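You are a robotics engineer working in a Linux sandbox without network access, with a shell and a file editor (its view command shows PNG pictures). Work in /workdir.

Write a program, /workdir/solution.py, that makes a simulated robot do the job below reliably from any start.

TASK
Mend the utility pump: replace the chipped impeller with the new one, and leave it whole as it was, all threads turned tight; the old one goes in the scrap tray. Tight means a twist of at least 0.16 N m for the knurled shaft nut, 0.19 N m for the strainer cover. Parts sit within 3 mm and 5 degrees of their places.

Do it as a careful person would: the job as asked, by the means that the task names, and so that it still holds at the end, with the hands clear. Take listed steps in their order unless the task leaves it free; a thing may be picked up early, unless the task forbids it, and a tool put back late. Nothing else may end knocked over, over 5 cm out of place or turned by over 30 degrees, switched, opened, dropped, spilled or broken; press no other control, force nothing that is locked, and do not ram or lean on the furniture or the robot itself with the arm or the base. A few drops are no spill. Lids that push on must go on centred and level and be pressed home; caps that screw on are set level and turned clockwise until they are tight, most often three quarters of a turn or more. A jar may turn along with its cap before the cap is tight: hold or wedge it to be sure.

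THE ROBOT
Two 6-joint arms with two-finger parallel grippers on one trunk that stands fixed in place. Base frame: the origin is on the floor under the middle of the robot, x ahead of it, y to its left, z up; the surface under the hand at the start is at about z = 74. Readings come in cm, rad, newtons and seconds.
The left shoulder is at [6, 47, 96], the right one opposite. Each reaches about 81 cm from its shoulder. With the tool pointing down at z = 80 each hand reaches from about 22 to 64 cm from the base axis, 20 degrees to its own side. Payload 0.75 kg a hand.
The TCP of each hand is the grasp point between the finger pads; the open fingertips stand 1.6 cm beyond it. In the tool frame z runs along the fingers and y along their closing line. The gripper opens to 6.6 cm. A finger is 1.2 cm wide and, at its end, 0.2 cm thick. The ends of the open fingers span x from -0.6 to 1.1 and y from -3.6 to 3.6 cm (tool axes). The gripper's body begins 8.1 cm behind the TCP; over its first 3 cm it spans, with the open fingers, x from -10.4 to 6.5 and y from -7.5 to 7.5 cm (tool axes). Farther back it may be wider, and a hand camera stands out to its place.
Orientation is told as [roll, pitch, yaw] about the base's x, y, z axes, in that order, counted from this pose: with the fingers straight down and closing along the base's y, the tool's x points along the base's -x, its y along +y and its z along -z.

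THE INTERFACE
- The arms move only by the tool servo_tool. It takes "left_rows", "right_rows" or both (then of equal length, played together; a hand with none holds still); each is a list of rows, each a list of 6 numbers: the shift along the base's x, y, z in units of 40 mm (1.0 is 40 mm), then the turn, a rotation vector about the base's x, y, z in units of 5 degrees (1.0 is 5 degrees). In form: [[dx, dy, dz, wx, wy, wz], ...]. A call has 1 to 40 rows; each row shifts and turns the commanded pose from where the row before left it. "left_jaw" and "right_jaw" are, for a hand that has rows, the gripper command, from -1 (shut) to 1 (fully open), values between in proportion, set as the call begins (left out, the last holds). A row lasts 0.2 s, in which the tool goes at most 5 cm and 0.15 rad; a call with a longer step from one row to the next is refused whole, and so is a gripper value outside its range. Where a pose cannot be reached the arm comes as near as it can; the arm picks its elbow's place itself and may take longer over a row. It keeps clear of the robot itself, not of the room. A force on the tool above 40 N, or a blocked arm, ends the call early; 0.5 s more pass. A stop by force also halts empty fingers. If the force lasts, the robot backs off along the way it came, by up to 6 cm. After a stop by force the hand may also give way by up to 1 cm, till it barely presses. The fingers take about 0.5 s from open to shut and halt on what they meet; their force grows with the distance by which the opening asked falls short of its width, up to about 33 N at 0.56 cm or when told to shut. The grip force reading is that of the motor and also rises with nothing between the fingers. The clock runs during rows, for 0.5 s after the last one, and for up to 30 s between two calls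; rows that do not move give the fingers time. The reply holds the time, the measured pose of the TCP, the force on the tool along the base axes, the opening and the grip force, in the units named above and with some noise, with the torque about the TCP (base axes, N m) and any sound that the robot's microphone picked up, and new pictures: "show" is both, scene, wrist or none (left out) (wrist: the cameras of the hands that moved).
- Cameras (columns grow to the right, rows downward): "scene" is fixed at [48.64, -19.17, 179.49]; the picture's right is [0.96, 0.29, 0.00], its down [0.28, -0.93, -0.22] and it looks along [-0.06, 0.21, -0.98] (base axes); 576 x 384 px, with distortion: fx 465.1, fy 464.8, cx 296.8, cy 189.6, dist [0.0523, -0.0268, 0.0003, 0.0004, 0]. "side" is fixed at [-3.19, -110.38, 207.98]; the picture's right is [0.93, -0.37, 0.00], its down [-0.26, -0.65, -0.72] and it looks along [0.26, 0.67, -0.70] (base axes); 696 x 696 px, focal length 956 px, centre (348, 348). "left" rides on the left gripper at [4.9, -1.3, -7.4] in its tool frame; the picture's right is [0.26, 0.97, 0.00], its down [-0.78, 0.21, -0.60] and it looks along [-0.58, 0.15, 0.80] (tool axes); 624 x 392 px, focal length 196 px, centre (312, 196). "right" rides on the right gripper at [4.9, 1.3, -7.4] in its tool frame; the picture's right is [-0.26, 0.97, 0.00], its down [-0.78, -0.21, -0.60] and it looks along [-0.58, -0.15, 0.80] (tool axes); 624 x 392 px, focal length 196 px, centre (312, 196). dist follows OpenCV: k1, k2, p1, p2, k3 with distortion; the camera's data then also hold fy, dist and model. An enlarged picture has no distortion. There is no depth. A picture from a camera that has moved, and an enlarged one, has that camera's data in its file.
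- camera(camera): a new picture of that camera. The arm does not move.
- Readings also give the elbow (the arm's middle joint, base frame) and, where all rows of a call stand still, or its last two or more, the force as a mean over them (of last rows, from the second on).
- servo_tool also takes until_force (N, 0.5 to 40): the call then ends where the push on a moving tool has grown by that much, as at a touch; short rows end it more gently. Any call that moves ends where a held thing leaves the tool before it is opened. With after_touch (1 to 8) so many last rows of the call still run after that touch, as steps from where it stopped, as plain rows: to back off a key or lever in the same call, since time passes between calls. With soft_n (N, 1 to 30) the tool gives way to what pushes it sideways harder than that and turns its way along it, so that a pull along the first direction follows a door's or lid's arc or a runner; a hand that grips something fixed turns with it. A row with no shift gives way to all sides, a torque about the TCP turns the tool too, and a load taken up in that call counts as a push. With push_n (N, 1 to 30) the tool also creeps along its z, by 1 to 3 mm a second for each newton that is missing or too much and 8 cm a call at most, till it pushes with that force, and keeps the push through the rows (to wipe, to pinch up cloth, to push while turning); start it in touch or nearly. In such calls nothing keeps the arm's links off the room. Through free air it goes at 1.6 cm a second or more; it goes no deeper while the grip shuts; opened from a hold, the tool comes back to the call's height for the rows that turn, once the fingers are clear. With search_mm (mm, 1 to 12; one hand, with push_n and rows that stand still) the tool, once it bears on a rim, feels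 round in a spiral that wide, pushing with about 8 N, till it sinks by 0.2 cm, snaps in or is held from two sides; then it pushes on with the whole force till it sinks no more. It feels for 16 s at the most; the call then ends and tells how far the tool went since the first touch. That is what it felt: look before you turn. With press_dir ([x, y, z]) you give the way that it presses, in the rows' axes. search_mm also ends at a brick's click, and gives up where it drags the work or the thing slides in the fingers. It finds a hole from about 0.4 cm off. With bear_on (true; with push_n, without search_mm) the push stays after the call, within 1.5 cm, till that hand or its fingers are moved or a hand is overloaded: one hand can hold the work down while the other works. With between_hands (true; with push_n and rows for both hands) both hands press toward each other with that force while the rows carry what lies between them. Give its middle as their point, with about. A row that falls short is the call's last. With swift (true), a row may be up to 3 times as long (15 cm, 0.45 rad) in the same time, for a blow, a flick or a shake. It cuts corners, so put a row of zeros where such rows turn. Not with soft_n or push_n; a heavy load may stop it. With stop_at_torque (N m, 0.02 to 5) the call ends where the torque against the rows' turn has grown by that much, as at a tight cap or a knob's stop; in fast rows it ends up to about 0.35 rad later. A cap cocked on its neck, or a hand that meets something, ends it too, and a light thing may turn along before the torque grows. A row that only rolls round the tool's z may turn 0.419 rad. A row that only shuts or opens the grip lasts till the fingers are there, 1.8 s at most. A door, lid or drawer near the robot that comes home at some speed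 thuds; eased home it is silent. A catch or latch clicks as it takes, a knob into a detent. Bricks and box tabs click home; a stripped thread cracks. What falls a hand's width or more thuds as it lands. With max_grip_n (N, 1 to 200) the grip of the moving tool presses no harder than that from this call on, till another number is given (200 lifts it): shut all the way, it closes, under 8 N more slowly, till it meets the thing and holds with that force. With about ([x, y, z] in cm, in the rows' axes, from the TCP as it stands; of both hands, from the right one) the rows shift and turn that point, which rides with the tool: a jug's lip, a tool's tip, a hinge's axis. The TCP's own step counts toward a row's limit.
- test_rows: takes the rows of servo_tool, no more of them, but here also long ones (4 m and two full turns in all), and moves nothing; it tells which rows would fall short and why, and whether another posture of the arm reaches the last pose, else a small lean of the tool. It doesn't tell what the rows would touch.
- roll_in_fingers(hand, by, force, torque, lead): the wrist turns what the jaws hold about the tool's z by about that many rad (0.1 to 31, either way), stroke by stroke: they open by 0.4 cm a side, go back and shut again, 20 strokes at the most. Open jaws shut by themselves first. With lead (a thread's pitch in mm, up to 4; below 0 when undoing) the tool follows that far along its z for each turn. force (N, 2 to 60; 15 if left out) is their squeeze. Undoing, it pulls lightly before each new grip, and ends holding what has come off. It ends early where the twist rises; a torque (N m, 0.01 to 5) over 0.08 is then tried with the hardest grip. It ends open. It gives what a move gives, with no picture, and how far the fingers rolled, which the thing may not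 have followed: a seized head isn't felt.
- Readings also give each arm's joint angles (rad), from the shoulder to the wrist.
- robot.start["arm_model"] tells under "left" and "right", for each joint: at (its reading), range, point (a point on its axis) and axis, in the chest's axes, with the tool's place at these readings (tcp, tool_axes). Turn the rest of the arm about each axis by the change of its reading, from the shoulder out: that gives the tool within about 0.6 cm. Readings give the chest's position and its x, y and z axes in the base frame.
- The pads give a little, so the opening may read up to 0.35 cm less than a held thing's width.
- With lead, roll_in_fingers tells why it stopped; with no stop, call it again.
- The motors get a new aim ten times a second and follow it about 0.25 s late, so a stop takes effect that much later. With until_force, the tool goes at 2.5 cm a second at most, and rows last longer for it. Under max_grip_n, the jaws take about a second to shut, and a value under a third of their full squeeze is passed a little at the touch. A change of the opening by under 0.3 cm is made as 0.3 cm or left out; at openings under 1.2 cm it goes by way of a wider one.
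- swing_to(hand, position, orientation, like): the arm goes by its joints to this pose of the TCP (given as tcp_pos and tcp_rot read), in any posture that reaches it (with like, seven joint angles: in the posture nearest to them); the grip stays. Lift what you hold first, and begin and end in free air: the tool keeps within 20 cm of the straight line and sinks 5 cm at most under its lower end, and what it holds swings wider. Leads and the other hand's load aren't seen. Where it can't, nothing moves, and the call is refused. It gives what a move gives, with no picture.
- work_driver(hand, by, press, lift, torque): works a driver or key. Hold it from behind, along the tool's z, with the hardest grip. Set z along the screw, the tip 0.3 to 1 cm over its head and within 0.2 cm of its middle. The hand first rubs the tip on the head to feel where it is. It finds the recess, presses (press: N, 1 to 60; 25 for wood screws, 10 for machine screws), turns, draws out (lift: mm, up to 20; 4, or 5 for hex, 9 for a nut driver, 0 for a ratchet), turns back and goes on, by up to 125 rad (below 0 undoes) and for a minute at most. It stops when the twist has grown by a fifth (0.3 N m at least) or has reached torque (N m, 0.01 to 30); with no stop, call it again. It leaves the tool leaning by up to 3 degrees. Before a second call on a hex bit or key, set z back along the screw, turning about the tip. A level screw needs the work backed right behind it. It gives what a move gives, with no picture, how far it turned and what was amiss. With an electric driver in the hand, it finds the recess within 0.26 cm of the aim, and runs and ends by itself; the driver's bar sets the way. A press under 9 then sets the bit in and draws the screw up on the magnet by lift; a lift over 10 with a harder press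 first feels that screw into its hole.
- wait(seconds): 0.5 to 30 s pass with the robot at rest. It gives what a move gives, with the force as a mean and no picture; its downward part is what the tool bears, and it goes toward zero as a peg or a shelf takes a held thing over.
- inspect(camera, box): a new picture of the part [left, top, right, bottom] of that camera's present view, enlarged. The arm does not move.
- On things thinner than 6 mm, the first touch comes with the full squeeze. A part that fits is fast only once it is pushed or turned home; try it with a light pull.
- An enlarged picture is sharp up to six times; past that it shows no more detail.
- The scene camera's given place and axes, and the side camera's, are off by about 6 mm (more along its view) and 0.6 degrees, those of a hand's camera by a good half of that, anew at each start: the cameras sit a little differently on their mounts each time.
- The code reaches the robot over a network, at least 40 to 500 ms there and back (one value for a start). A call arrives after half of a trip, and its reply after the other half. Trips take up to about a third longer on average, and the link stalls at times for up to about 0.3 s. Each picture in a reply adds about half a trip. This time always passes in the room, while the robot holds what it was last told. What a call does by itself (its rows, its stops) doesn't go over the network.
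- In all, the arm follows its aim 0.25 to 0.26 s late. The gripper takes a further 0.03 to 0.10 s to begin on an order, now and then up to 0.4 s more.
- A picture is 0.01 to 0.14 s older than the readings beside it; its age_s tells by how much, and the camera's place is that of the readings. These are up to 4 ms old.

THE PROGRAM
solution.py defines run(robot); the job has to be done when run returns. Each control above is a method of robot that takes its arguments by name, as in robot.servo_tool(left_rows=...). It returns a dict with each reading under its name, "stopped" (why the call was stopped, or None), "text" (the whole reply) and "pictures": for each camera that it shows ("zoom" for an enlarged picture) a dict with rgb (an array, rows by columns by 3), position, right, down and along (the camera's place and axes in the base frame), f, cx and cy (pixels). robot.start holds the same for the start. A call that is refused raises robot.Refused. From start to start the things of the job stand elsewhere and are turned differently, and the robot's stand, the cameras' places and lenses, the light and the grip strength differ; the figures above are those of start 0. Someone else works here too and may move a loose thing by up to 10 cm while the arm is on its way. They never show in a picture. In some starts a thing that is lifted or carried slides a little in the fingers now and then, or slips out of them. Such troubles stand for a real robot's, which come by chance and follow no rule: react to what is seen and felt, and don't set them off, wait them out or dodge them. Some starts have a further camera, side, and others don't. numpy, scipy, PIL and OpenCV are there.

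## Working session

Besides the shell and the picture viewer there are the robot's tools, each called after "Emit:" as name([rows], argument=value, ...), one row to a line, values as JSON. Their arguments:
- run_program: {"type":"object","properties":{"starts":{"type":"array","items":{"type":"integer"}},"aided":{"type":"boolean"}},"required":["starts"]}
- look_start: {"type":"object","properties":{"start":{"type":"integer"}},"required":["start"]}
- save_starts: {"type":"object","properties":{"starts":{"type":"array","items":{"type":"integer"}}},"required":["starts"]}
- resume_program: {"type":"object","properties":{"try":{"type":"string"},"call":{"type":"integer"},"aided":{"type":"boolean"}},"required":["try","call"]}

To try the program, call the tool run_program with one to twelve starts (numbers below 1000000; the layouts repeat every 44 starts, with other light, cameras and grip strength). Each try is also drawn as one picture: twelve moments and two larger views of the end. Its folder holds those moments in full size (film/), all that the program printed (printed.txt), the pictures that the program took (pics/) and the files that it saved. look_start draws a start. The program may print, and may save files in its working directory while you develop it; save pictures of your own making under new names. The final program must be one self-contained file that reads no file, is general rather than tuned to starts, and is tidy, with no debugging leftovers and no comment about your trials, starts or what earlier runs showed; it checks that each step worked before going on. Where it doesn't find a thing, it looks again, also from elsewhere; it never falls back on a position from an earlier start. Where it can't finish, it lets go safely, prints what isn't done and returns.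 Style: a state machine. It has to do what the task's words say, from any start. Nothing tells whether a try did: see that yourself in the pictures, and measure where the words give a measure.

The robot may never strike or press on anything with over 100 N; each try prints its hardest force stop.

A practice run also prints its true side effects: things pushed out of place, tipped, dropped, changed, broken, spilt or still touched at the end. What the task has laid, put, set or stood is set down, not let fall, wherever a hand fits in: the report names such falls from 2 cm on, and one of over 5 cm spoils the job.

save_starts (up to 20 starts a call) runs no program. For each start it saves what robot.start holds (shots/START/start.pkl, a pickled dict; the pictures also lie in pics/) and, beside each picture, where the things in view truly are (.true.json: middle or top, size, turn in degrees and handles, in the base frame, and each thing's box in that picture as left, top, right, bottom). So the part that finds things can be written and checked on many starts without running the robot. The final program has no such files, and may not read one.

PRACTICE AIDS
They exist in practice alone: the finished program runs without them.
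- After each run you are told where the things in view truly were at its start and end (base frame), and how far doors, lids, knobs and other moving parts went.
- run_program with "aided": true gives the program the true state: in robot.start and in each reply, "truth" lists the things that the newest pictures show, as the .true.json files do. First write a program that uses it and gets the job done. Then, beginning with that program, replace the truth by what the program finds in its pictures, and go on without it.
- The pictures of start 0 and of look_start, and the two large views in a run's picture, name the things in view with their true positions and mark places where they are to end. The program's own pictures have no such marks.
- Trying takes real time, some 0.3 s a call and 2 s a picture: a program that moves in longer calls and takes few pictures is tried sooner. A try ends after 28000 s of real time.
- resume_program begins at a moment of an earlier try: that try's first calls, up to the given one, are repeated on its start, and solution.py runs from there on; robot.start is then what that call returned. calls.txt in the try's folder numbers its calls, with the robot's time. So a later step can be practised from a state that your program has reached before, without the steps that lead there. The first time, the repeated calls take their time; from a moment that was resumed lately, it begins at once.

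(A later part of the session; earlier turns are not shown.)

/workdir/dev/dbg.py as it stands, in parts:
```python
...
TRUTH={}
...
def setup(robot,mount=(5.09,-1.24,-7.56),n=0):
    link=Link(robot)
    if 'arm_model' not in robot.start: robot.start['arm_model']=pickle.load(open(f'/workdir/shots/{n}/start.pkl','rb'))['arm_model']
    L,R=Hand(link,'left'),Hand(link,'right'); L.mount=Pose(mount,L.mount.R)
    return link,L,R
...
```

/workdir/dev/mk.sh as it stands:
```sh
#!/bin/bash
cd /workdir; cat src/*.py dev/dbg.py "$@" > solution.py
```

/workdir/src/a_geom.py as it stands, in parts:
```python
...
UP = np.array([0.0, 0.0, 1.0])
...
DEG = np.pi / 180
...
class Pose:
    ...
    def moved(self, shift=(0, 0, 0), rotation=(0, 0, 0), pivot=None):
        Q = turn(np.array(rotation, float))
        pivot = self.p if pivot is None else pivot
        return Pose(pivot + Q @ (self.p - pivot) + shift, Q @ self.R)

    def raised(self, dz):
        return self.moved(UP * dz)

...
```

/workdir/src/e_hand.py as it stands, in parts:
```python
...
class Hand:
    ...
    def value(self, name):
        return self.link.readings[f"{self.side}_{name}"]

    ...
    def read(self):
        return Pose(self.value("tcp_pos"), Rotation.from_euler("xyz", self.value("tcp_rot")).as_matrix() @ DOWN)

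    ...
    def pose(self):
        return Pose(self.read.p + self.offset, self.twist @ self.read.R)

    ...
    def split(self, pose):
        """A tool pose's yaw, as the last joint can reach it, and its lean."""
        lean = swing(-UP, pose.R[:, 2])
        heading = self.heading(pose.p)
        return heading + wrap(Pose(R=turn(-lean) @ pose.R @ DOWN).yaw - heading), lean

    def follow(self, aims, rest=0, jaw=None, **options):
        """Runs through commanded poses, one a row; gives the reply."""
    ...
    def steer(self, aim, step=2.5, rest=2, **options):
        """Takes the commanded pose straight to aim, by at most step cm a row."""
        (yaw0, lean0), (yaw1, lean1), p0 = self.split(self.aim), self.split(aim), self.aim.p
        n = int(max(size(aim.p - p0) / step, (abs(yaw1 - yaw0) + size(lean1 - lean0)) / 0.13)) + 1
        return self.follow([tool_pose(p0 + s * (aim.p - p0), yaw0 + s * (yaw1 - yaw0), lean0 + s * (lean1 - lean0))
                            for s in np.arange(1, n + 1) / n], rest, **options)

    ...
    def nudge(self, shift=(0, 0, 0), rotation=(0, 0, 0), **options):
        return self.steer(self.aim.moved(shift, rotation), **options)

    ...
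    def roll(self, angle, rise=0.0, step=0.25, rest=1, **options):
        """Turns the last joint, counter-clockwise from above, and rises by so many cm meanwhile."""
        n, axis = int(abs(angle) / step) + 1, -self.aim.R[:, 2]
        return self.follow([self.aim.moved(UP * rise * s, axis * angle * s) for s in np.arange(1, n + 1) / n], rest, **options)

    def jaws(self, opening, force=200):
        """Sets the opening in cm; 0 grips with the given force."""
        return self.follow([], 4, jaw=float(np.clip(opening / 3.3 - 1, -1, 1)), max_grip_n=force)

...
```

```bash
cd /workdir; cut -c1-250 runs/016_start0/printed.txt | sed 's/stopped in row \([0-9]*\).*/STOP\1/'
```

```text
200 plain
2 t464 grip [imp [38.5, 10.0, 88.9] -89.0 0 pump [40.0, 10.0, 83.0] -89.0] l [38.4   9.94 89.86] yaw-30.1 [-0.4 -3. ] lag [ 0.29  0.26 -0.45] F [-6.  4.  3.] M [0.07, -0.15, 0.2] w 5.48 33.0 
3 t465 up [imp [38.5, 10.0, 88.9] -89.0 0 pump [40.0, 10.0, 83.0] -89.0] l [38.4   9.94 89.86] yaw-30.2 [-0.2 -2.9] lag [0.29 0.26 0.  ] F [-8.  8. -2.] M [-0.13, -0.18, 0.08] w 5.48 32.7 
4 t467 up [imp [38.5, 10.0, 88.9] -89.0 0 pump [40.0, 10.0, 83.0] -89.0] l [38.39  9.94 89.86] yaw-30.2 [-0.1 -2.7] lag [0.3  0.26 0.45] F [-4.  2. -6.] M [-0.14, -0.19, 0.13] w 5.48 33.6 
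5 t468 up [imp [38.5, 10.0, 88.9] -89.0 0 pump [40.0, 10.0, 83.0] -89.0] l [38.37  9.95 89.87] yaw-30.2 [ 0.1 -2.5] lag [0.32 0.25 0.89] F [ -7.   7. -12.] M [-0.29, -0.28, 0.11] w 5.48 32.7 
6 t469 up [imp [38.5, 10.2, 89.0] -91.0 1 pump [40.0, 10.1, 83.0] -89.0] l [38.28 10.11 90.  ] yaw-30.1 [ 0.7 -2. ] lag [0.41 0.09 1.21] F [ -7.   6. -13.] M [-0.15, -0.28, 0.11] w 5.4 30.8 
8 t473 back [imp [38.5, 10.0, 88.9] -92.0 1 pump [40.0, 10.0, 83.0] -89.0] l [38.72  9.96 89.85] yaw-30.0 [-0.4 -3.1] lag [-0.03  0.24 -0.44] F [ 2. -5.  6.] M [0.34, 0.09, 0.14] w 6.29 0.1 
12 plain
10 t477 grip [imp [38.5, 10.0, 88.9] -92.0 1 pump [40.0, 10.0, 83.0] -89.0] l [38.67  9.82 89.88] yaw-30.2 [-0.6 -3.1] lag [ 0.02  0.38 -0.47] F [-3.  2.  2.] M [-0.11, 0.0, 0.13] w 5.48 9.4 
11 t478 up [imp [38.5, 10.0, 88.9] -92.0 1 pump [40.0, 10.0, 83.0] -89.0] l [38.65  9.84 89.88] yaw-30.2 [-0.6 -3. ] lag [ 0.04  0.36 -0.02] F [-6.  3. -5.] M [-0.2, -0.2, 0.12] w 5.48 9.7 
12 t479 up [imp [38.5, 10.0, 88.9] -92.0 1 pump [40.0, 10.0, 83.0] -89.0] l [38.55  9.85 89.98] yaw-30.2 [-0.3 -2.7] lag [0.14 0.35 0.33] F [-4.  4. -7.] M [-0.23, -0.23, 0.09] w 5.48 10.0 
13 t481 up [imp [38.5, 10.0, 88.9] -92.0 1 pump [40.0, 10.1, 83.0] -89.0] l [38.43  9.95 90.25] yaw-30.1 [ 0.2 -2.3] lag [0.26 0.25 0.51] F [-6.  5. -9.] M [-0.2, -0.18, 0.0] w 5.48 9.2 
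14 t482 up [imp [38.5, 10.0, 88.9] -93.0 1 pump [40.0, 10.1, 83.0] -89.0] l [38.33  9.96 90.39] yaw-30.1 [ 0.4 -2.1] lag [0.36 0.24 0.82] F [-2. -1. -8.] M [-0.03, -0.18, 0.13] w 5.4 10.0 
16 t487 back [imp [38.5, 10.0, 88.9] -95.0 0 pump [40.0, 10.0, 83.0] -89.0] l [38.71  9.91 89.92] yaw-30.1 [-0.6 -3. ] lag [-0.02  0.29 -0.51] F [-0.  0.  3.] M [0.06, 0.12, 0.09] w 6.29 0.2 
200 wiggle
18 t490 grip [imp [38.5, 10.0, 88.9] -95.0 0 pump [40.0, 10.1, 83.0] -89.0] l [38.68  9.82 89.9 ] yaw-30.1 [-0.8 -2.9] lag [ 0.01  0.38 -0.49] F [-5.  4.  3.] M [-0.12, 0.01, 0.08] w 5.4 32.2 
19 t492 up [imp [38.4, 10.1, 88.9] -96.0 0 pump [39.9, 10.1, 83.0] -90.0] l [38.6   9.88 89.91] yaw-30.5 [-0.5 -2.7] lag [ 0.09  0.32 -0.05] F [ 1. -2.  0.] M [-0.08, 0.12, -0.04] w 5.4 32.3 
20 t494 up [imp [38.4, 10.1, 89.0] -96.0 0 pump [39.9, 10.1, 83.0] -90.0] l [38.57  9.9  90.03] yaw-30.1 [-0.2 -2.7] lag [0.12 0.3  0.28] F [-2.  0. -6.] M [-0.23, -0.18, 0.26] w 5.37 31.9 
21 t497 up [imp [38.4, 10.1, 89.1] -96.0 0 pump [39.9, 10.1, 83.0] -90.0] l [38.56  9.89 90.19] yaw-29.8 [-0.2 -2.5] lag [0.13 0.31 0.57] F [-1. -0. -7.] M [-0.01, -0.21, 0.25] w 5.37 32.3 
22 t499 up [imp [38.4, 10.1, 89.4] -96.0 0 pump [39.9, 10.1, 83.0] -90.0] l [38.54  9.91 90.47] yaw-29.9 [-0.  -2.2] lag [0.15 0.29 0.74] F [-1.  1. -9.] M [-0.21, -0.28, 0.25] w 5.37 32.3 
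24 t503 back [imp [38.4, 10.1, 88.9] -94.0 0 pump [39.9, 10.1, 83.0] -90.0] l [38.78  9.91 90.07] yaw-29.9 [-0.6 -3.4] lag [-0.09  0.29 -0.66] F [ 1. -1.  2.] M [0.06, 0.17, 0.0] w 6.36 0.1 
200 soft
26 t506 grip [imp [38.4, 10.1, 88.9] -95.0 0 pump [39.9, 10.1, 83.0] -90.0] l [38.68  9.85 90.04] yaw-30.1 [-0.6 -3.2] lag [ 0.01  0.35 -0.63] F [-5.  5.  2.] M [-0.19, -0.02, 0.09] w 5.4 33.2 
27 t508 up [imp [38.4, 10.1, 88.9] -95.0 0 pump [39.9, 10.1, 83.0] -90.0] l [38.66  9.85 90.08] yaw-30.1 [-0.6 -3.1] lag [ 0.03  0.35 -0.22] F [-5.  5. -3.] M [-0.22, -0.12, 0.09] w 5.4 32.6 
28 t509 up [imp [38.4, 10.1, 89.1] -95.0 0 pump [39.9, 10.1, 83.0] -90.0] l [38.67  9.85 90.31] yaw-30.1 [-0.4 -3. ] lag [0.02 0.35 0.  ] F [-4.  2. -2.] M [-0.26, -0.16, 0.08] w 5.4 32.5 
29 t510 up [imp [38.4, 10.1, 89.2] -96.0 0 pump [39.9, 10.1, 83.0] -90.0] l [38.66  9.86 90.41] yaw-30.1 [-0.3 -2.9] lag [0.03 0.34 0.35] F [-4.  4. -9.] M [-0.24, -0.3, 0.16] w 5.37 32.0 
31 t514 back [imp [38.4, 10.1, 88.9] -94.0 0 pump [39.9, 10.1, 83.0] -90.0] l [38.7   9.86 90.03] yaw-30.2 [-0.7 -3.3] lag [-0.01  0.34 -0.62] F [ 0. -1.  3.] M [0.07, 0.1, 0.09] w 6.29 0.0 
12 wiggle
33 t517 grip [imp [38.4, 10.1, 88.9] -95.0 0 pump [39.9, 10.1, 83.0] -90.0] l [38.65  9.87 89.99] yaw-30.1 [-0.6 -3.2] lag [ 0.04  0.33 -0.58] F [ 1. -3.  6.] M [0.22, 0.06, 0.15] w 5.44 9.7 
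34 t519 up [imp [38.4, 10.1, 89.0] -95.0 0 pump [39.9, 10.1, 83.0] -90.0] l [38.59  9.91 90.12] yaw-30.3 [-0.4 -2.7] lag [ 0.1   0.29 -0.26] F [-8.  7. -1.] M [-0.07, -0.09, -0.12] w 5.44 9.9 
35 t522 up [imp [38.4, 10.1, 89.0] -94.0 0 pump [39.9, 10.1, 83.0] -90.0] l [38.53  9.96 90.15] yaw-30.3 [-0.3 -2.5] lag [0.16 0.24 0.16] F [ 1. -2. -2.] M [-0.15, 0.05, -0.09] w 5.44 10.6 
36 t524 up [imp [38.4, 10.1, 89.1] -95.0 0 pump [39.9, 10.1, 83.0] -90.0] l [38.37 10.01 90.27] yaw-30.5 [ 0.2 -2.2] lag [0.32 0.19 0.49] F [-3.  3. -4.] M [-0.08, -0.07, -0.09] w 5.4 11.7 
37 t527 up [imp [38.4, 10.1, 89.4] -95.0 0 pump [39.9, 10.1, 83.0] -90.0] l [38.37  9.98 90.63] yaw-30.4 [ 0.6 -1.7] lag [0.32 0.22 0.58] F [-2.  0. -5.] M [-0.19, 0.02, -0.06] w 5.4 11.5 
39 t531 back [imp [38.4, 10.1, 88.9] -94.0 0 pump [39.9, 10.1, 83.0] -90.0] l [38.78  9.82 90.23] yaw-30.0 [-0.8 -3.3] lag [-0.09  0.38 -0.82] F [-0. -1.  3.] M [0.05, 0.14, 0.13] w 6.29 0.1 
200 plain
41 t534 grip [imp [38.4, 10.1, 88.9] -94.0 0 pump [39.9, 10.1, 83.0] -90.0] l [38.77  9.82 90.21] yaw-30.1 [-0.7 -3.3] lag [-0.08  0.38 -0.8 ] F [-2.  0.  3.] M [-0.12, 0.05, 0.1] w 5.4 33.5 
42 t535 up [imp [38.4, 10.1, 88.9] -94.0 0 pump [39.9, 10.1, 83.0] -90.0] l [38.76  9.83 90.25] yaw-30.1 [-0.6 -3.2] lag [-0.07  0.37 -0.39] F [-4.  4. -3.] M [-0.28, -0.1, 0.05] w 5.4 33.3 
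43 t536 up [imp [38.4, 10.1, 89.1] -95.0 0 pump [39.9, 10.1, 83.0] -90.0] l [38.76  9.83 90.48] yaw-30.1 [-0.4 -3.1] lag [-0.07  0.37 -0.17] F [-3.  2. -4.] M [-0.27, -0.12, 0.06] w 5.4 32.6 
45 t540 back [imp [38.4, 10.1, 88.9] -95.0 0 pump [39.9, 10.1, 83.0] -90.0] l [38.73  9.94 90.11] yaw-30.2 [-0.5 -3. ] lag [-0.04  0.26 -0.7 ] F [-1.  1.  2.] M [-0.03, -0.09, 0.03] w 6.29 0.0 
```

```bash
cd /workdir; cat > dev/e12.py <<'EOF'
@dev
def run(robot):
    link,h,R=setup(robot)
    h.offset=np.array([38.41,9.96,89.86])-h.read.p; h.aim=h.read.moved([0.28,0.24,-0.45])
    def rep(tag):
        c=TRUTH['chipped impeller']; p=TRUTH['utility pump']; r=h
        print(h.link.n,tag,c['centre'],c['foot_top_z'],c['yaw'],c['tilt'],'pump',p['centre'][:2],p['yaw'],'|',h.pose.p,f'yaw {h.split(h.pose)[0]/DEG:.1f}','lag',h.aim.p-h.read.p,np.round(h.value('ft_force')),h.value('moment'),h.opening,[l for l in link.readings['text'].split('\n') if ':' not in l or l.split(':')[0][:4] not in ('left','righ','t','ches')])
    home=h.aim
    def pull():
        for i in range(3):
            h.nudge([0,0,0.7 if i==0 else 0.4],step=0.25,rest=1); rep(' up')
            if h.pose.p[2]>90.3: break
    h.jaws(0,20); h.follow([],3); rep('grip')
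    for a,dx,push in ((3,0,0),(0,0,0),(0,0,1.2),(-3,0,0),(0,-0.3,0),(0,0.3,0)):
        print('---',a,dx,push)
        T=home.moved([dx*0.66,-dx*0.75,0],UP*a*DEG); h.steer(T.raised(-push),step=0.25); rep('set'); h.steer(T,step=0.25); pull()
        h.steer(T,step=0.25)
    h.jaws(6.3); rep('end')
EOF
dev/mk.sh dev/e12.py
```

```text
(no output)
```

Emit:
resume_program(try="015_start0", call=305, aided=true)

```text
start 0: the program ran to its end; ended at 519 s after 39 calls; force stops 0; side effects: pump impeller worn is still touched; picture: runs/017_start0/film.png
truly, at the start (base frame, cm): new impeller middle [31.0, -2.5, 76.9], turned -90.0 degrees; strainer cover middle [38.5, 10.0, 90.3], turned -90.0 degrees; scrap tray inside top [63.9, -21.5, 74.4], turned -91.0 degrees; utility pump middle [40.0, 10.0, 83.0], turned -90.0 degrees; pump repair board middle [36.5, 10.0, 75.5], turned -90.0 degrees; leaflet middle [65.4, 8.5, 87.3], turned -80.0 degrees
truly, at the end (base frame, cm): new impeller middle [31.0, -2.5, 76.9], turned -90.0 degrees; knurled shaft nut middle [30.4, 18.7, 76.0], turned 141.0 degrees; strainer cover middle [34.6, 26.2, 78.5], turned -166.0 degrees; chipped impeller middle [38.6, 10.0, 88.9], turned -94.0 degrees; scrap tray inside top [63.9, -21.5, 74.4], turned -91.0 degrees; utility pump middle [40.1, 10.0, 83.0], turned -90.0 degrees; pump repair board middle [36.6, 10.0, 75.5], turned -90.0 degrees; leaflet middle [65.4, 8.5, 87.3], turned -80.0 degrees; scrap tray middle [63.9, -21.5, 75.3], turned -91.0 degrees
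 9.96 90.16] yaw -30.2 lag [0.57 0.24 0.35] [-9.  8. -6.] [-0.01, -0.3, 0.11] 5.25 []
19  up [38.5, 10.0, 88.9] [88.2, 89.6] -94.0 1 pump [40.0, 10.0] -89.0 | [38.11  9.97 90.18] yaw -30.2 lag [0.58 0.23 0.73] [ -7.   5. -11.] [-0.13, -0.36, 0.09] 5.25 []
--- -3 0 0
21 set [38.5, 10.0, 88.9] [88.2, 89.6] -95.0 0 pump [40.0, 10.0] -89.0 | [38.15  9.98 90.15] yaw -32.0 lag [ 0.54  0.22 -0.74] [-2. -3. 13.] [1.03, 0.05, 0.72] 5.25 []
23  up [38.5, 10.0, 88.9] [88.2, 89.6] -95.0 0 pump [40.0, 10.0] -89.0 | [38.15  9.98 90.15] yaw -32.2 lag [ 0.54  0.22 -0.04] [-8.  4.  3.] [0.34, -0.37, 0.61] 5.25 []
24  up [38.5, 10.0, 88.9] [88.2, 89.6] -95.0 0 pump [40.0, 10.0] -89.0 | [38.13  9.99 90.16] yaw -32.3 lag [0.56 0.21 0.35] [-10.   8.  -6.] [-0.07, -0.18, 0.45] 5.25 []
25  up [38.5, 10.0, 88.9] [88.2, 89.6] -95.0 0 pump [40.0, 10.0] -90.0 | [38.12 10.   90.16] yaw -32.5 lag [0.57 0.2  0.75] [-7.  5. -6.] [0.06, -0.27, 0.46] 5.25 []
--- 0 -0.3 0
27 set [38.6, 10.0, 88.9] [88.2, 89.6] -94.0 0 pump [40.0, 10.0] -90.0 | [38.16  9.98 90.14] yaw -30.7 lag [ 0.33  0.44 -0.73] [ 2. -5. 10.] [0.37, 0.25, -0.13] 5.25 []
29  up [38.6, 10.0, 88.9] [88.2, 89.6] -93.0 0 pump [40.1, 10.0] -90.0 | [38.14  9.98 90.16] yaw -30.7 lag [ 0.35  0.44 -0.05] [-4.  2. -3.] [0.0, -0.15, -0.14] 5.25 []
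30  up [38.6, 10.0, 88.9] [88.2, 89.6] -93.0 0 pump [40.1, 10.0] -90.0 | [38.13  9.99 90.17] yaw -30.7 lag [0.36 0.43 0.34] [-4.  2. -8.] [-0.18, -0.2, -0.06] 5.25 []
31  up [38.5, 10.1, 88.9] [88.2, 89.6] -93.0 0 pump [40.0, 10.1] -90.0 | [38.09 10.08 90.15] yaw -30.7 lag [0.4  0.34 0.76] [ -6.   6. -11.] [-0.31, -0.21, -0.09] 5.25 []
--- 0 0.3 0
33 set [38.5, 10.0, 88.9] [88.2, 89.6] -94.0 0 pump [40.0, 10.0] -90.0 | [38.19 10.01 90.12] yaw -30.4 lag [ 0.7  -0.04 -0.71] [-15.  13.   7.] [0.04, -0.11, -0.01] 5.25 []
35  up [38.6, 10.0, 88.9] [88.2, 89.6] -94.0 0 pump [40.0, 10.0] -90.0 | [38.19  9.99 90.12] yaw -30.4 lag [ 0.7  -0.02 -0.01] [-14.  13.  -0.] [-0.08, -0.05, -0.02] 5.25 []
36  up [38.6, 10.0, 88.9] [88.2, 89.6] -94.0 0 pump [40.0, 10.0] -90.0 | [38.18  9.99 90.13] yaw -30.4 lag [ 0.71 -0.02  0.38] [-12.  10.  -6.] [-0.04, -0.1, -0.03] 5.25 []
37  up [38.6, 10.0, 88.9] [88.2, 89.6] -94.0 0 pump [40.0, 10.0] -90.0 | [38.19  9.99 90.13] yaw -30.4 lag [ 0.7  -0.02  0.78] [-11.  12. -10.] [-0.11, -0.17, -0.04] 5.25 []
39 end [38.6, 10.0, 88.9] [88.2, 89.6] -94.0 0 pump [40.1, 10.0] -90.0 | [37.83  9.03 90.37] yaw -31.0 lag [0.31 0.27 0.01] [ 3. -5.  2.] [0.15, 0.11, 0.03] 6.33 []
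```

```bash
cd /workdir; cut -c1-250 runs/017_start0/printed.txt | sed 's/stopped in row \([0-9]*\).*/STOP\1/'
```

```text
2 grip [38.5, 10.0, 88.9] [88.2, 89.6] -89.0 0 pump [40.0, 10.0] -89.0 | [38.41  9.93 89.86] yaw -30.2 lag [ 0.28  0.27 -0.45] [-5.  4.  3.] [-0.02, -0.1, 0.15] 5.48 []
--- 3 0 0
3 set [38.5, 10.0, 88.9] [88.2, 89.6] -87.0 0 pump [40.0, 10.0] -89.0 | [38.41  9.93 89.86] yaw -27.9 lag [ 0.28  0.27 -0.45] [-7.  6.  1.] [-0.03, -0.1, -0.22] 5.48 []
5  up [38.5, 10.0, 88.9] [88.2, 89.6] -86.0 0 pump [40.0, 10.0] -89.0 | [38.4   9.93 89.86] yaw -27.6 lag [0.29 0.27 0.25] [-8.  9. -4.] [-0.13, -0.12, -0.17] 5.48 []
6  up [38.5, 10.0, 88.9] [88.2, 89.6] -86.0 0 pump [40.0, 10.0] -89.0 | [38.39  9.93 89.87] yaw -27.6 lag [0.3  0.27 0.64] [-7.  7. -9.] [-0.17, -0.28, -0.11] 5.48 []
7  up [38.5, 10.0, 88.9] [88.2, 89.6] -88.0 1 pump [40.0, 10.0] -89.0 | [38.27  9.98 89.99] yaw -27.4 lag [0.42 0.22 0.92] [ -3.   1. -10.] [-0.1, -0.28, 0.01] 5.4 []
--- 0 0 0
9 set [38.5, 10.0, 88.9] [88.2, 89.6] -91.0 1 pump [40.0, 10.0] -89.0 | [38.34  9.94 89.97] yaw -29.8 lag [ 0.35  0.26 -0.56] [ 1. -3.  9.] [0.36, 0.17, 0.26] 5.4 []
11  up [38.5, 10.0, 88.9] [88.2, 89.6] -91.0 1 pump [40.0, 10.0] -89.0 | [38.32  9.94 89.98] yaw -29.9 lag [0.37 0.26 0.13] [-7.  4. -3.] [-0.01, -0.12, 0.15] 5.4 []
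12  up [38.5, 10.0, 88.9] [88.2, 89.6] -91.0 1 pump [40.0, 10.0] -89.0 | [38.3   9.95 89.98] yaw -30.0 lag [0.39 0.25 0.53] [-8.  6. -9.] [-0.15, -0.22, 0.12] 5.4 []
13  up [38.5, 10.0, 89.2] [88.5, 89.9] -94.0 1 pump [40.0, 10.0] -89.0 | [38.12 10.01 90.41] yaw -30.1 lag [0.57 0.19 0.5 ] [-8.  6. -6.] [-0.16, 0.02, 0.11] 5.25 []
--- 0 0 1.2
15 set [38.5, 10.0, 88.9] [88.2, 89.6] -94.0 1 pump [40.0, 10.0] -89.0 | [38.16  9.97 90.12] yaw -30.2 lag [ 0.53  0.23 -1.91] [-7.  4. 22.] [1.04, 0.27, 0.27] 5.25 []
17  up [38.5, 10.0, 88.9] [88.2, 89.6] -94.0 1 pump [40.0, 10.0] -89.0 | [38.12  9.97 90.14] yaw -30.2 lag [ 0.57  0.23 -0.03] [-9.  8. -2.] [0.13, -0.24, 0.11] 5.25 []
18  up [38.5, 10.0, 88.9] [88.2, 89.6] -94.0 1 pump [40.0, 10.0] -89.0 | [38.12  9.96 90.16] yaw -30.2 lag [0.57 0.24 0.35] [-9.  8. -6.] [-0.01, -0.3, 0.11] 5.25 []
19  up [38.5, 10.0, 88.9] [88.2, 89.6] -94.0 1 pump [40.0, 10.0] -89.0 | [38.11  9.97 90.18] yaw -30.2 lag [0.58 0.23 0.73] [ -7.   5. -11.] [-0.13, -0.36, 0.09] 5.25 []
--- -3 0 0
21 set [38.5, 10.0, 88.9] [88.2, 89.6] -95.0 0 pump [40.0, 10.0] -89.0 | [38.15  9.98 90.15] yaw -32.0 lag [ 0.54  0.22 -0.74] [-2. -3. 13.] [1.03, 0.05, 0.72] 5.25 []
23  up [38.5, 10.0, 88.9] [88.2, 89.6] -95.0 0 pump [40.0, 10.0] -89.0 | [38.15  9.98 90.15] yaw -32.2 lag [ 0.54  0.22 -0.04] [-8.  4.  3.] [0.34, -0.37, 0.61] 5.25 []
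24  up [38.5, 10.0, 88.9] [88.2, 89.6] -95.0 0 pump [40.0, 10.0] -89.0 | [38.13  9.99 90.16] yaw -32.3 lag [0.56 0.21 0.35] [-10.   8.  -6.] [-0.07, -0.18, 0.45] 5.25 []
25  up [38.5, 10.0, 88.9] [88.2, 89.6] -95.0 0 pump [40.0, 10.0] -90.0 | [38.12 10.   90.16] yaw -32.5 lag [0.57 0.2  0.75] [-7.  5. -6.] [0.06, -0.27, 0.46] 5.25 []
--- 0 -0.3 0
27 set [38.6, 10.0, 88.9] [88.2, 89.6] -94.0 0 pump [40.0, 10.0] -90.0 | [38.16  9.98 90.14] yaw -30.7 lag [ 0.33  0.44 -0.73] [ 2. -5. 10.] [0.37, 0.25, -0.13] 5.25 []
29  up [38.6, 10.0, 88.9] [88.2, 89.6] -93.0 0 pump [40.1, 10.0] -90.0 | [38.14  9.98 90.16] yaw -30.7 lag [ 0.35  0.44 -0.05] [-4.  2. -3.] [0.0, -0.15, -0.14] 5.25 []
30  up [38.6, 10.0, 88.9] [88.2, 89.6] -93.0 0 pump [40.1, 10.0] -90.0 | [38.13  9.99 90.17] yaw -30.7 lag [0.36 0.43 0.34] [-4.  2. -8.] [-0.18, -0.2, -0.06] 5.25 []
31  up [38.5, 10.1, 88.9] [88.2, 89.6] -93.0 0 pump [40.0, 10.1] -90.0 | [38.09 10.08 90.15] yaw -30.7 lag [0.4  0.34 0.76] [ -6.   6. -11.] [-0.31, -0.21, -0.09] 5.25 []
--- 0 0.3 0
33 set [38.5, 10.0, 88.9] [88.2, 89.6] -94.0 0 pump [40.0, 10.0] -90.0 | [38.19 10.01 90.12] yaw -30.4 lag [ 0.7  -0.04 -0.71] [-15.  13.   7.] [0.04, -0.11, -0.01] 5.25 []
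35  up [38.6, 10.0, 88.9] [88.2, 89.6] -94.0 0 pump [40.0, 10.0] -90.0 | [38.19  9.99 90.12] yaw -30.4 lag [ 0.7  -0.02 -0.01] [-14.  13.  -0.] [-0.08, -0.05, -0.02] 5.25 []
36  up [38.6, 10.0, 88.9] [88.2, 89.6] -94.0 0 pump [40.0, 10.0] -90.0 | [38.18  9.99 90.13] yaw -30.4 lag [ 0.71 -0.02  0.38] [-12.  10.  -6.] [-0.04, -0.1, -0.03] 5.25 []
37  up [38.6, 10.0, 88.9] [88.2, 89.6] -94.0 0 pump [40.0, 10.0] -90.0 | [38.19  9.99 90.13] yaw -30.4 lag [ 0.7  -0.02  0.78] [-11.  12. -10.] [-0.11, -0.17, -0.04] 5.25 []
39 end [38.6, 10.0, 88.9] [88.2, 89.6] -94.0 0 pump [40.1, 10.0] -90.0 | [37.83  9.03 90.37] yaw -31.0 lag [0.31 0.27 0.01] [ 3. -5.  2.] [0.15, 0.11, 0.03] 6.33 []
```

```bash
cd /workdir; cat > dev/e12.py <<'EOF'
@dev
def run(robot):
    link,h,R=setup(robot)
    h.offset=np.array([38.41,9.96,89.86])-h.read.p; h.aim=h.read.moved([0.28,0.24,-0.45])
    def rep(tag):
        c=TRUTH['chipped impeller']; p=TRUTH['utility pump']; r=h
        print(h.link.n,tag,c['centre'],c['foot_top_z'],c['yaw'],c['tilt'],'pump',p['centre'][:2],p['yaw'],'|',h.pose.p,f'yaw {h.split(h.pose)[0]/DEG:.1f}','lag',h.aim.p-h.read.p,np.round(h.value('ft_force')),h.value('moment'),h.opening,h.value('grip_force'))
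    h.roll(-3.5*DEG); h.roll(0.5*DEG); rep('yaw')
    h.jaws(0); h.follow([],3); rep('grip')
    h.nudge([-0.28,-0.1,0.45]); rep('neutral')
    for i in range(7):
        c=h.aim.raised(0.25 if i<4 else 0); 
        h.follow([c.moved(0.25*np.array([np.cos(k*np.pi/4),np.sin(k*np.pi/4),0])) for k in range(16)]+[c],1); rep('circle')
        if h.pose.p[2]>90.5: break
    h.nudge([0,0,0.5]); rep('up')
EOF
dev/mk.sh dev/e12.py
```

```text
(no output)
```

Emit:
resume_program(try="015_start0", call=305, aided=true)

```text
start 0: the program ran to its end; ended at 498 s after 13 calls; force stops 0; side effects: pump impeller worn is still touched; picture: runs/018_start0/film.png
truly, at the start (base frame, cm): new impeller middle [31.0, -2.5, 76.9], turned -90.0 degrees; strainer cover middle [38.5, 10.0, 90.3], turned -90.0 degrees; scrap tray inside top [63.9, -21.5, 74.4], turned -91.0 degrees; utility pump middle [40.0, 10.0, 83.0], turned -90.0 degrees; pump repair board middle [36.5, 10.0, 75.5], turned -90.0 degrees; leaflet middle [65.4, 8.5, 87.3], turned -80.0 degrees
truly, at the end (base frame, cm): new impeller middle [31.0, -2.5, 76.9], turned -90.0 degrees; knurled shaft nut middle [30.4, 18.8, 76.0], turned 141.0 degrees; strainer cover middle [34.6, 26.2, 78.5], turned -166.0 degrees; chipped impeller middle [38.4, 10.1, 88.9], turned -89.0 degrees; scrap tray inside top [63.9, -21.5, 74.4], turned -91.0 degrees; utility pump middle [39.9, 10.1, 83.0], turned -89.0 degrees; pump repair board middle [36.5, 10.0, 75.5], turned -90.0 degrees; leaflet middle [65.4, 8.5, 87.3], turned -80.0 degrees; scrap tray middle [63.9, -21.5, 75.3], turned -91.0 degrees
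2 yaw [38.5, 10.0, 88.9] [88.2, 89.5] -89.0 0 pump [40.0, 10.0] -89.0 | [38.46  9.93 89.86] yaw -33.5 lag [ 0.23  0.27 -0.45] [-8.  8.  3.] [0.0, -0.06, 0.02] 6.29 0.0
4 grip [38.5, 10.0, 88.9] [88.2, 89.6] -89.0 0 pump [40.0, 10.0] -89.0 | [38.45  9.89 89.86] yaw -33.5 lag [ 0.24  0.31 -0.45] [-5.  4.  3.] [0.01, -0.15, -0.04] 5.48 32.4
5 neutral [38.5, 10.0, 88.9] [88.2, 89.6] -89.0 0 pump [40.0, 10.0] -89.0 | [38.44  9.89 89.87] yaw -33.5 lag [-0.03  0.21 -0.01] [ 1. -3. -1.] [-0.05, -0.1, -0.1] 5.48 32.9
6 circle [38.5, 10.0, 88.9] [88.2, 89.6] -89.0 0 pump [40.0, 10.0] -89.0 | [38.43  9.89 89.86] yaw -33.3 lag [-0.02  0.21  0.25] [ 5. -6. -1.] [0.05, 0.09, -0.03] 5.48 32.9
7 circle [38.5, 10.0, 88.9] [88.2, 89.6] -89.0 0 pump [40.0, 10.0] -89.0 | [38.43  9.9  89.87] yaw -33.3 lag [-0.02  0.2   0.49] [-1. -0. -5.] [-0.08, -0.05, 0.01] 5.48 32.9
8 circle [38.5, 10.0, 88.9] [88.2, 89.6] -89.0 0 pump [40.0, 10.0] -89.0 | [38.42  9.91 89.87] yaw -33.1 lag [-0.01  0.19  0.74] [-1. -1. -9.] [-0.11, -0.12, 0.06] 5.48 33.4
9 circle [38.5, 10.0, 88.9] [88.2, 89.6] -89.0 0 pump [40.0, 10.0] -89.0 | [38.42  9.92 89.88] yaw -33.2 lag [-0.01  0.18  0.98] [  2.  -2. -10.] [-0.11, 0.02, -0.08] 5.48 32.5
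10 circle [38.5, 10.0, 88.9] [88.2, 89.6] -89.0 0 pump [40.0, 10.1] -89.0 | [38.41  9.93 89.89] yaw -33.1 lag [0.   0.17 0.97] [ 3. -4. -8.] [-0.08, -0.06, -0.01] 5.48 33.0
11 circle [38.5, 10.0, 88.9] [88.2, 89.6] -89.0 0 pump [40.0, 10.1] -89.0 | [38.41  9.94 89.89] yaw -33.2 lag [0.   0.16 0.97] [ 4. -7. -7.] [0.03, 0.07, 0.03] 5.48 33.0
12 circle [38.5, 10.1, 88.9] [88.2, 89.6] -89.0 0 pump [40.0, 10.1] -89.0 | [38.41  9.96 89.89] yaw -33.1 lag [0.   0.14 0.97] [ 7. -9. -7.] [0.01, 0.01, -0.05] 5.48 32.9
13 up [38.4, 10.1, 88.9] [88.2, 89.6] -89.0 0 pump [39.9, 10.1] -89.0 | [38.39  9.99 89.91] yaw -33.2 lag [0.02 0.11 1.45] [  2.  -3. -15.] [-0.46, -0.26, -0.01] 5.48 32.8
```

```bash
cd /workdir; cat > dev/e12.py <<'EOF'
@dev
def run(robot):
    link,h,R=setup(robot)
    h.offset=np.array([38.42,9.9,89.87])-h.read.p; h.aim=h.read.moved([-0.02,0.2,0.49])
    def rep(tag):
        c=TRUTH['chipped impeller']; p=TRUTH['utility pump']; r=h
        print(h.link.n,tag,c['centre'],c['foot_top_z'],c['yaw'],c['tilt'],'pump',p['centre'][:2],p['yaw'],'|',h.pose.p,f'yaw {h.split(h.pose)[0]/DEG:.1f}','lag',h.aim.p-h.read.p,np.round(h.value('ft_force')),h.value('moment'),h.opening,h.value('grip_force'))
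    h.nudge([0,0,0.4]); rep('pull')
    for a in [1.5]*6+[-3]*3+[-1.5]*6:
        h.roll(a*DEG,rest=2); rep('roll')
        if h.pose.p[2]>90.2: break
    h.nudge([0,0,0.5]); rep('up')
    h.nudge([0,0,0.5]); rep('up')
EOF
dev/mk.sh dev/e12.py; tail -9 runs/018_start0/calls.txt
```

```text
310 467.1 s servo_tool
311 471.3 s servo_tool
312 475.5 s servo_tool
313 479.7 s servo_tool
314 483.9 s servo_tool
315 488.1 s servo_tool
316 492.3 s servo_tool
317 496.4 s servo_tool
318 497.6 s servo_tool
```

Emit:
resume_program(try="018_start0", call=312, aided=true)

```text
start 0: the program ran to its end; ended at 497 s after 18 calls; force stops 0; side effects: pump impeller worn is still touched; picture: runs/019_start0/film.png
truly, at the start (base frame, cm): new impeller middle [31.0, -2.5, 76.9], turned -90.0 degrees; strainer cover middle [38.5, 10.0, 90.3], turned -90.0 degrees; scrap tray inside top [63.9, -21.5, 74.4], turned -91.0 degrees; utility pump middle [40.0, 10.0, 83.0], turned -90.0 degrees; pump repair board middle [36.5, 10.0, 75.5], turned -90.0 degrees; leaflet middle [65.4, 8.5, 87.3], turned -80.0 degrees
truly, at the end (base frame, cm): new impeller middle [31.0, -2.5, 76.9], turned -90.0 degrees; knurled shaft nut middle [30.4, 18.8, 76.0], turned 141.0 degrees; strainer cover middle [34.6, 26.2, 78.5], turned -166.0 degrees; chipped impeller middle [38.4, 10.2, 89.1], turned -96.0 degrees; scrap tray inside top [63.9, -21.5, 74.4], turned -91.0 degrees; utility pump middle [39.9, 10.1, 83.0], turned -90.0 degrees; pump repair board middle [36.5, 10.0, 75.5], turned -90.0 degrees; leaflet middle [65.4, 8.5, 87.3], turned -80.0 degrees; scrap tray middle [63.9, -21.5, 75.3], turned -91.0 degrees
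5.0 0 pump [40.0, 10.0] -89.0 | [38.39  9.9  89.89] yaw -29.4 lag [0.01 0.2  0.87] [ 5. -6. -7.] [0.11, -0.1, -0.26] 5.48 32.8
5 roll [38.5, 10.0, 88.9] [88.2, 89.6] -83.0 0 pump [40.0, 10.0] -89.0 | [38.4   9.9  89.91] yaw -27.6 lag [0.   0.2  0.85] [ 8. -9. -4.] [-0.24, 0.14, -0.39] 5.48 32.6
6 roll [38.5, 10.0, 88.9] [88.2, 89.6] -83.0 0 pump [40.0, 10.0] -89.0 | [38.36  9.91 89.93] yaw -26.6 lag [0.04 0.19 0.83] [ 1. -1. -9.] [-0.3, -0.11, -0.42] 5.48 33.1
7 roll [38.5, 10.0, 88.9] [88.2, 89.6] -83.0 0 pump [40.0, 10.0] -89.0 | [38.31  9.93 89.94] yaw -25.4 lag [0.09 0.17 0.82] [ 1. -2. -8.] [-0.03, -0.25, -0.47] 5.48 33.0
8 roll [38.5, 10.0, 89.0] [88.3, 89.6] -84.0 0 pump [40.0, 10.0] -89.0 | [38.31  9.93 89.97] yaw -26.8 lag [0.09 0.17 0.79] [ 7. -9. -3.] [-0.1, -0.05, 0.1] 5.48 33.1
9 roll [38.5, 10.0, 89.0] [88.3, 89.7] -87.0 0 pump [40.0, 10.0] -89.0 | [38.3   9.97 89.98] yaw -29.6 lag [0.1  0.13 0.78] [-1. -1. -8.] [-0.18, -0.12, 0.13] 5.48 32.6
10 roll [38.5, 10.0, 89.0] [88.3, 89.7] -90.0 1 pump [40.0, 10.0] -89.0 | [38.31  9.97 89.99] yaw -32.7 lag [0.09 0.13 0.77] [ 3. -4. -8.] [0.02, -0.07, 0.19] 5.48 33.0
11 roll [38.5, 10.0, 89.0] [88.3, 89.7] -91.0 1 pump [40.0, 10.0] -89.0 | [38.31  9.97 89.99] yaw -33.8 lag [0.09 0.13 0.77] [ 2. -5. -5.] [0.06, -0.02, 0.22] 5.48 32.8
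12 roll [38.5, 10.0, 89.0] [88.3, 89.7] -93.0 1 pump [40.0, 10.0] -89.0 | [38.32  9.96 90.  ] yaw -35.8 lag [0.08 0.14 0.76] [  7. -11.  -4.] [0.09, 0.05, 0.1] 5.48 32.8
13 roll [38.5, 10.0, 89.0] [88.3, 89.7] -94.0 0 pump [40.0, 10.1] -89.0 | [38.32  9.97 90.02] yaw -36.6 lag [0.08 0.13 0.74] [ 3. -8. -2.] [0.25, -0.37, 0.53] 5.48 32.4
14 roll [38.5, 10.0, 89.0] [88.3, 89.7] -95.0 0 pump [40.0, 10.1] -89.0 | [38.31  9.98 90.02] yaw -37.7 lag [0.09 0.12 0.74] [ 4. -8. -4.] [0.14, -0.31, 0.73] 5.48 32.4
15 roll [38.4, 10.1, 89.0] [88.3, 89.7] -96.0 0 pump [39.9, 10.1] -90.0 | [38.32 10.04 90.03] yaw -38.9 lag [0.08 0.06 0.73] [ 0. -2. -6.] [0.05, -0.31, 0.77] 5.48 32.8
16 roll [38.4, 10.1, 89.0] [88.3, 89.7] -96.0 0 pump [39.9, 10.1] -90.0 | [38.3  10.06 90.04] yaw -40.6 lag [0.1  0.04 0.72] [-3.  1. -6.] [0.05, -0.23, 0.77] 5.48 32.8
17 up [38.4, 10.1, 89.0] [88.3, 89.7] -96.0 0 pump [39.9, 10.1] -90.0 | [38.23 10.06 90.04] yaw -41.1 lag [0.17 0.04 1.22] [ -8.   6. -16.] [-0.29, -0.31, 0.46] 5.48 32.8
18 up [38.4, 10.2, 89.1] [88.4, 89.8] -96.0 1 pump [39.9, 10.1] -90.0 | [38.18 10.14 90.15] yaw -41.3 lag [ 0.22 -0.04  1.61] [ -6.   4. -16.] [-0.29, -0.25, 0.39] 5.48 33.3
```

```bash
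cd /workdir; cat > dev/e12.py <<'EOF'
@dev
def run(robot):
    link,h,R=setup(robot)
    h.offset=np.array([38.42,9.9,89.87])-h.read.p; h.aim=h.read.moved([-0.02,0.2,0.49])
    def rep(tag):
        c=TRUTH['chipped impeller']; p=TRUTH['utility pump']; r=h
        print(h.link.n,tag,c['centre'],c['foot_top_z'],c['yaw'],c['tilt'],'pump',p['centre'][:2],p['yaw'],'|',h.pose.p,f'yaw {h.split(h.pose)[0]/DEG:.1f}','lag',h.aim.p-h.read.p,np.round(h.value('ft_force')),h.value('moment'),h.opening,h.value('grip_force'))
    for i in range(12):
        c=h.aim.raised(1.15-(h.aim.p-h.read.p)[2])
        h.follow([c.moved(rotation=UP*4.5*DEG*np.sin(k*np.pi/4)) for k in range(17)],1); rep('wiggle')
        if h.pose.p[2]>91.2: break
    h.nudge([0,0,2]); rep('up')
    for i in range(2):
      for dz in (-0.5,)*7+(0.5,)*9:
        h.nudge([0,0,dz],step=0.25,rest=1); rep('z')
      break
EOF
dev/mk.sh dev/e12.py
```

```text
(no output)
```

Emit:
resume_program(try="018_start0", call=312, aided=true)

```text
start 0: the program ran to its end; ended at 528 s after 24 calls; force stops 0; side effects: pump impeller worn is still touched; picture: runs/020_start0/film.png
truly, at the start (base frame, cm): new impeller middle [31.0, -2.5, 76.9], turned -90.0 degrees; strainer cover middle [38.5, 10.0, 90.3], turned -90.0 degrees; scrap tray inside top [63.9, -21.5, 74.4], turned -91.0 degrees; utility pump middle [40.0, 10.0, 83.0], turned -90.0 degrees; pump repair board middle [36.5, 10.0, 75.5], turned -90.0 degrees; leaflet middle [65.4, 8.5, 87.3], turned -80.0 degrees
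truly, at the end (base frame, cm): new impeller middle [31.0, -2.5, 76.9], turned -90.0 degrees; knurled shaft nut middle [30.4, 18.8, 76.0], turned 141.0 degrees; strainer cover middle [34.6, 26.2, 78.5], turned -166.0 degrees; chipped impeller middle [38.5, 10.1, 93.1], turned -89.0 degrees; scrap tray inside top [63.9, -21.5, 74.4], turned -91.0 degrees; utility pump middle [39.9, 10.1, 83.0], turned -89.0 degrees; pump repair board middle [36.5, 10.0, 75.5], turned -90.0 degrees; leaflet middle [65.4, 8.5, 87.3], turned -80.0 degrees; scrap tray middle [63.9, -21.5, 75.3], turned -91.0 degrees
[90.8, 92.2] -89.0 0 pump [39.9, 10.1] -89.0 | [38.44  9.92 92.47] yaw -33.3 lag [-0.04  0.18  0.46] [ 8. -9.  0.] [0.06, 0.09, -0.06] 5.48 32.8
11 z [38.6, 10.0, 91.2] [90.5, 92.0] -89.0 1 pump [39.9, 10.1] -89.0 | [38.48  9.85 92.25] yaw -33.3 lag [-0.08  0.25  0.18] [ 3. -4. -0.] [0.0, 0.05, -0.07] 5.48 32.8
12 z [38.5, 10.1, 90.8] [90.1, 91.5] -89.0 1 pump [39.9, 10.1] -89.0 | [38.42  9.91 91.82] yaw -33.3 lag [-0.02  0.19  0.11] [ 5. -5.  0.] [0.0, 0.08, -0.08] 5.48 33.1
13 z [38.6, 9.9, 90.8] [90.0, 91.5] -89.0 1 pump [39.9, 10.1] -89.0 | [38.55  9.8  91.77] yaw -33.3 lag [-0.15  0.3  -0.34] [ 1. -2.  2.] [0.03, 0.13, -0.04] 5.48 32.8
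14 z [38.6, 9.9, 90.5] [89.7, 91.2] -89.0 2 pump [39.9, 10.1] -89.0 | [38.55  9.81 91.47] yaw -33.3 lag [-0.15  0.29 -0.54] [ 1. -2.  3.] [0.12, 0.14, -0.09] 5.48 33.1
15 z [38.6, 9.9, 90.1] [89.3, 90.9] -89.0 2 pump [39.9, 10.1] -89.0 | [38.58  9.82 91.1 ] yaw -33.3 lag [-0.18  0.28 -0.67] [-0. -2.  5.] [0.09, 0.18, -0.05] 5.48 32.4
16 z [38.6, 10.0, 90.1] [89.3, 90.9] -89.0 1 pump [39.9, 10.1] -89.0 | [38.54  9.87 91.1 ] yaw -33.3 lag [-0.14  0.23 -0.17] [-1.  2.  1.] [-0.11, 0.0, -0.05] 5.48 33.0
17 z [38.4, 10.2, 90.1] [89.4, 90.8] -89.0 1 pump [39.9, 10.1] -89.0 | [38.38 10.01 91.1 ] yaw -33.3 lag [0.02 0.09 0.33] [-2.  3. -2.] [-0.14, -0.01, -0.08] 5.48 32.9
18 z [38.4, 10.2, 90.4] [89.7, 91.1] -89.0 0 pump [39.9, 10.1] -89.0 | [38.34 10.1  91.38] yaw -33.2 lag [0.06 0.   0.55] [-4.  4. -3.] [-0.09, -0.05, -0.07] 5.48 32.9
19 z [38.4, 10.2, 90.7] [90.0, 91.4] -89.0 0 pump [39.9, 10.1] -89.0 | [38.32 10.12 91.66] yaw -33.2 lag [ 0.08 -0.02  0.77] [-2.  2. -3.] [-0.13, -0.09, -0.07] 5.48 32.4
20 z [38.4, 10.2, 91.0] [90.3, 91.7] -89.0 0 pump [39.9, 10.1] -89.0 | [38.32 10.09 92.01] yaw -33.2 lag [0.08 0.01 0.92] [-1.  1. -4.] [-0.08, -0.05, -0.05] 5.48 33.3
21 z [38.4, 10.2, 91.3] [90.6, 92.0] -89.0 0 pump [39.9, 10.1] -89.0 | [38.33 10.09 92.29] yaw -33.2 lag [0.07 0.01 1.14] [ 0.  0. -5.] [-0.08, 0.0, 0.0] 5.48 32.9
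22 z [38.4, 10.2, 91.8] [91.1, 92.5] -89.0 1 pump [39.9, 10.1] -89.0 | [38.37 10.1  92.79] yaw -33.1 lag [0.03 0.   1.14] [ 1. -1. -6.] [-0.13, -0.08, 0.03] 5.48 32.4
23 z [38.4, 10.3, 92.3] [91.6, 93.1] -89.0 1 pump [39.9, 10.1] -89.0 | [38.32 10.13 93.34] yaw -33.1 lag [ 0.08 -0.03  1.09] [ 2. -2. -5.] [-0.09, -0.05, 0.06] 5.48 33.1
24 z [38.5, 10.1, 93.1] [92.4, 93.8] -89.0 0 pump [39.9, 10.1] -89.0 | [38.47 10.01 94.11] yaw -33.1 lag [-0.07  0.09  0.82] [-1.  1. -4.] [-0.12, -0.04, 0.04] 5.48 33.0
```

```bash
cd /workdir; cut -c1-250 runs/020_start0/printed.txt | head -16
```

```text
1 wiggle [38.5, 10.0, 89.0] [88.3, 89.7] -89.0 0 pump [40.0, 10.0] -89.0 | [38.37  9.92 90.02] yaw -33.7 lag [0.03 0.18 1.  ] [ -2.   0. -10.] [-0.26, -0.18, -0.18] 5.48 33.0
2 wiggle [38.4, 10.1, 89.2] [88.5, 89.9] -89.0 0 pump [40.0, 10.1] -89.0 | [38.36  9.93 90.17] yaw -33.6 lag [0.04 0.17 1.  ] [ -2.   2. -10.] [-0.22, -0.2, -0.15] 5.48 32.9
3 wiggle [38.4, 10.1, 89.3] [88.6, 90.0] -89.0 0 pump [40.0, 10.1] -89.0 | [38.38  9.93 90.3 ] yaw -33.6 lag [0.02 0.17 1.02] [ 4. -4. -9.] [-0.17, -0.13, -0.17] 5.48 32.2
4 wiggle [38.4, 10.1, 89.4] [88.7, 90.1] -89.0 0 pump [40.0, 10.1] -89.0 | [38.36  9.92 90.4 ] yaw -33.5 lag [0.04 0.18 1.05] [ 1. -3. -9.] [-0.23, -0.13, -0.13] 5.48 33.3
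5 wiggle [38.4, 10.1, 89.5] [88.8, 90.2] -89.0 0 pump [39.9, 10.1] -89.0 | [38.35  9.96 90.55] yaw -33.4 lag [0.05 0.14 1.  ] [ 4. -6. -7.] [-0.18, -0.11, -0.13] 5.48 33.1
6 wiggle [38.4, 10.1, 89.8] [89.1, 90.5] -89.0 0 pump [39.9, 10.1] -89.0 | [38.37  9.96 90.78] yaw -33.4 lag [0.03 0.14 0.92] [ 1. -2. -7.] [-0.18, -0.15, -0.1] 5.48 32.8
7 wiggle [38.5, 10.0, 90.3] [89.6, 91.0] -89.0 0 pump [39.9, 10.1] -89.0 | [38.44  9.88 91.28] yaw -33.4 lag [-0.04  0.22  0.65] [ 6. -8. -1.] [0.02, 0.08, -0.06] 5.48 33.1
8 up [38.4, 10.2, 91.9] [91.2, 92.6] -89.0 1 pump [39.9, 10.1] -89.0 | [38.31 10.04 92.88] yaw -33.2 lag [0.09 0.06 1.05] [ 1. -2. -6.] [-0.1, -0.06, -0.09] 5.48 33.2
9 z [38.5, 10.0, 91.8] [91.2, 92.5] -89.0 0 pump [39.9, 10.1] -89.0 | [38.49  9.85 92.85] yaw -33.3 lag [-0.09  0.25  0.58] [ 6. -9. -1.] [0.03, 0.09, -0.05] 5.48 32.9
10 z [38.5, 10.0, 91.5] [90.8, 92.2] -89.0 0 pump [39.9, 10.1] -89.0 | [38.44  9.92 92.47] yaw -33.3 lag [-0.04  0.18  0.46] [ 8. -9.  0.] [0.06, 0.09, -0.06] 5.48 32.8
11 z [38.6, 10.0, 91.2] [90.5, 92.0] -89.0 1 pump [39.9, 10.1] -89.0 | [38.48  9.85 92.25] yaw -33.3 lag [-0.08  0.25  0.18] [ 3. -4. -0.] [0.0, 0.05, -0.07] 5.48 32.8
12 z [38.5, 10.1, 90.8] [90.1, 91.5] -89.0 1 pump [39.9, 10.1] -89.0 | [38.42  9.91 91.82] yaw -33.3 lag [-0.02  0.19  0.11] [ 5. -5.  0.] [0.0, 0.08, -0.08] 5.48 33.1
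13 z [38.6, 9.9, 90.8] [90.0, 91.5] -89.0 1 pump [39.9, 10.1] -89.0 | [38.55  9.8  91.77] yaw -33.3 lag [-0.15  0.3  -0.34] [ 1. -2.  2.] [0.03, 0.13, -0.04] 5.48 32.8
14 z [38.6, 9.9, 90.5] [89.7, 91.2] -89.0 2 pump [39.9, 10.1] -89.0 | [38.55  9.81 91.47] yaw -33.3 lag [-0.15  0.29 -0.54] [ 1. -2.  3.] [0.12, 0.14, -0.09] 5.48 33.1
15 z [38.6, 9.9, 90.1] [89.3, 90.9] -89.0 2 pump [39.9, 10.1] -89.0 | [38.58  9.82 91.1 ] yaw -33.3 lag [-0.18  0.28 -0.67] [-0. -2.  5.] [0.09, 0.18, -0.05] 5.48 32.4
16 z [38.6, 10.0, 90.1] [89.3, 90.9] -89.0 1 pump [39.9, 10.1] -89.0 | [38.54  9.87 91.1 ] yaw -33.3 lag [-0.14  0.23 -0.17] [-1.  2.  1.] [-0.11, 0.0, -0.05] 5.48 33.0
```

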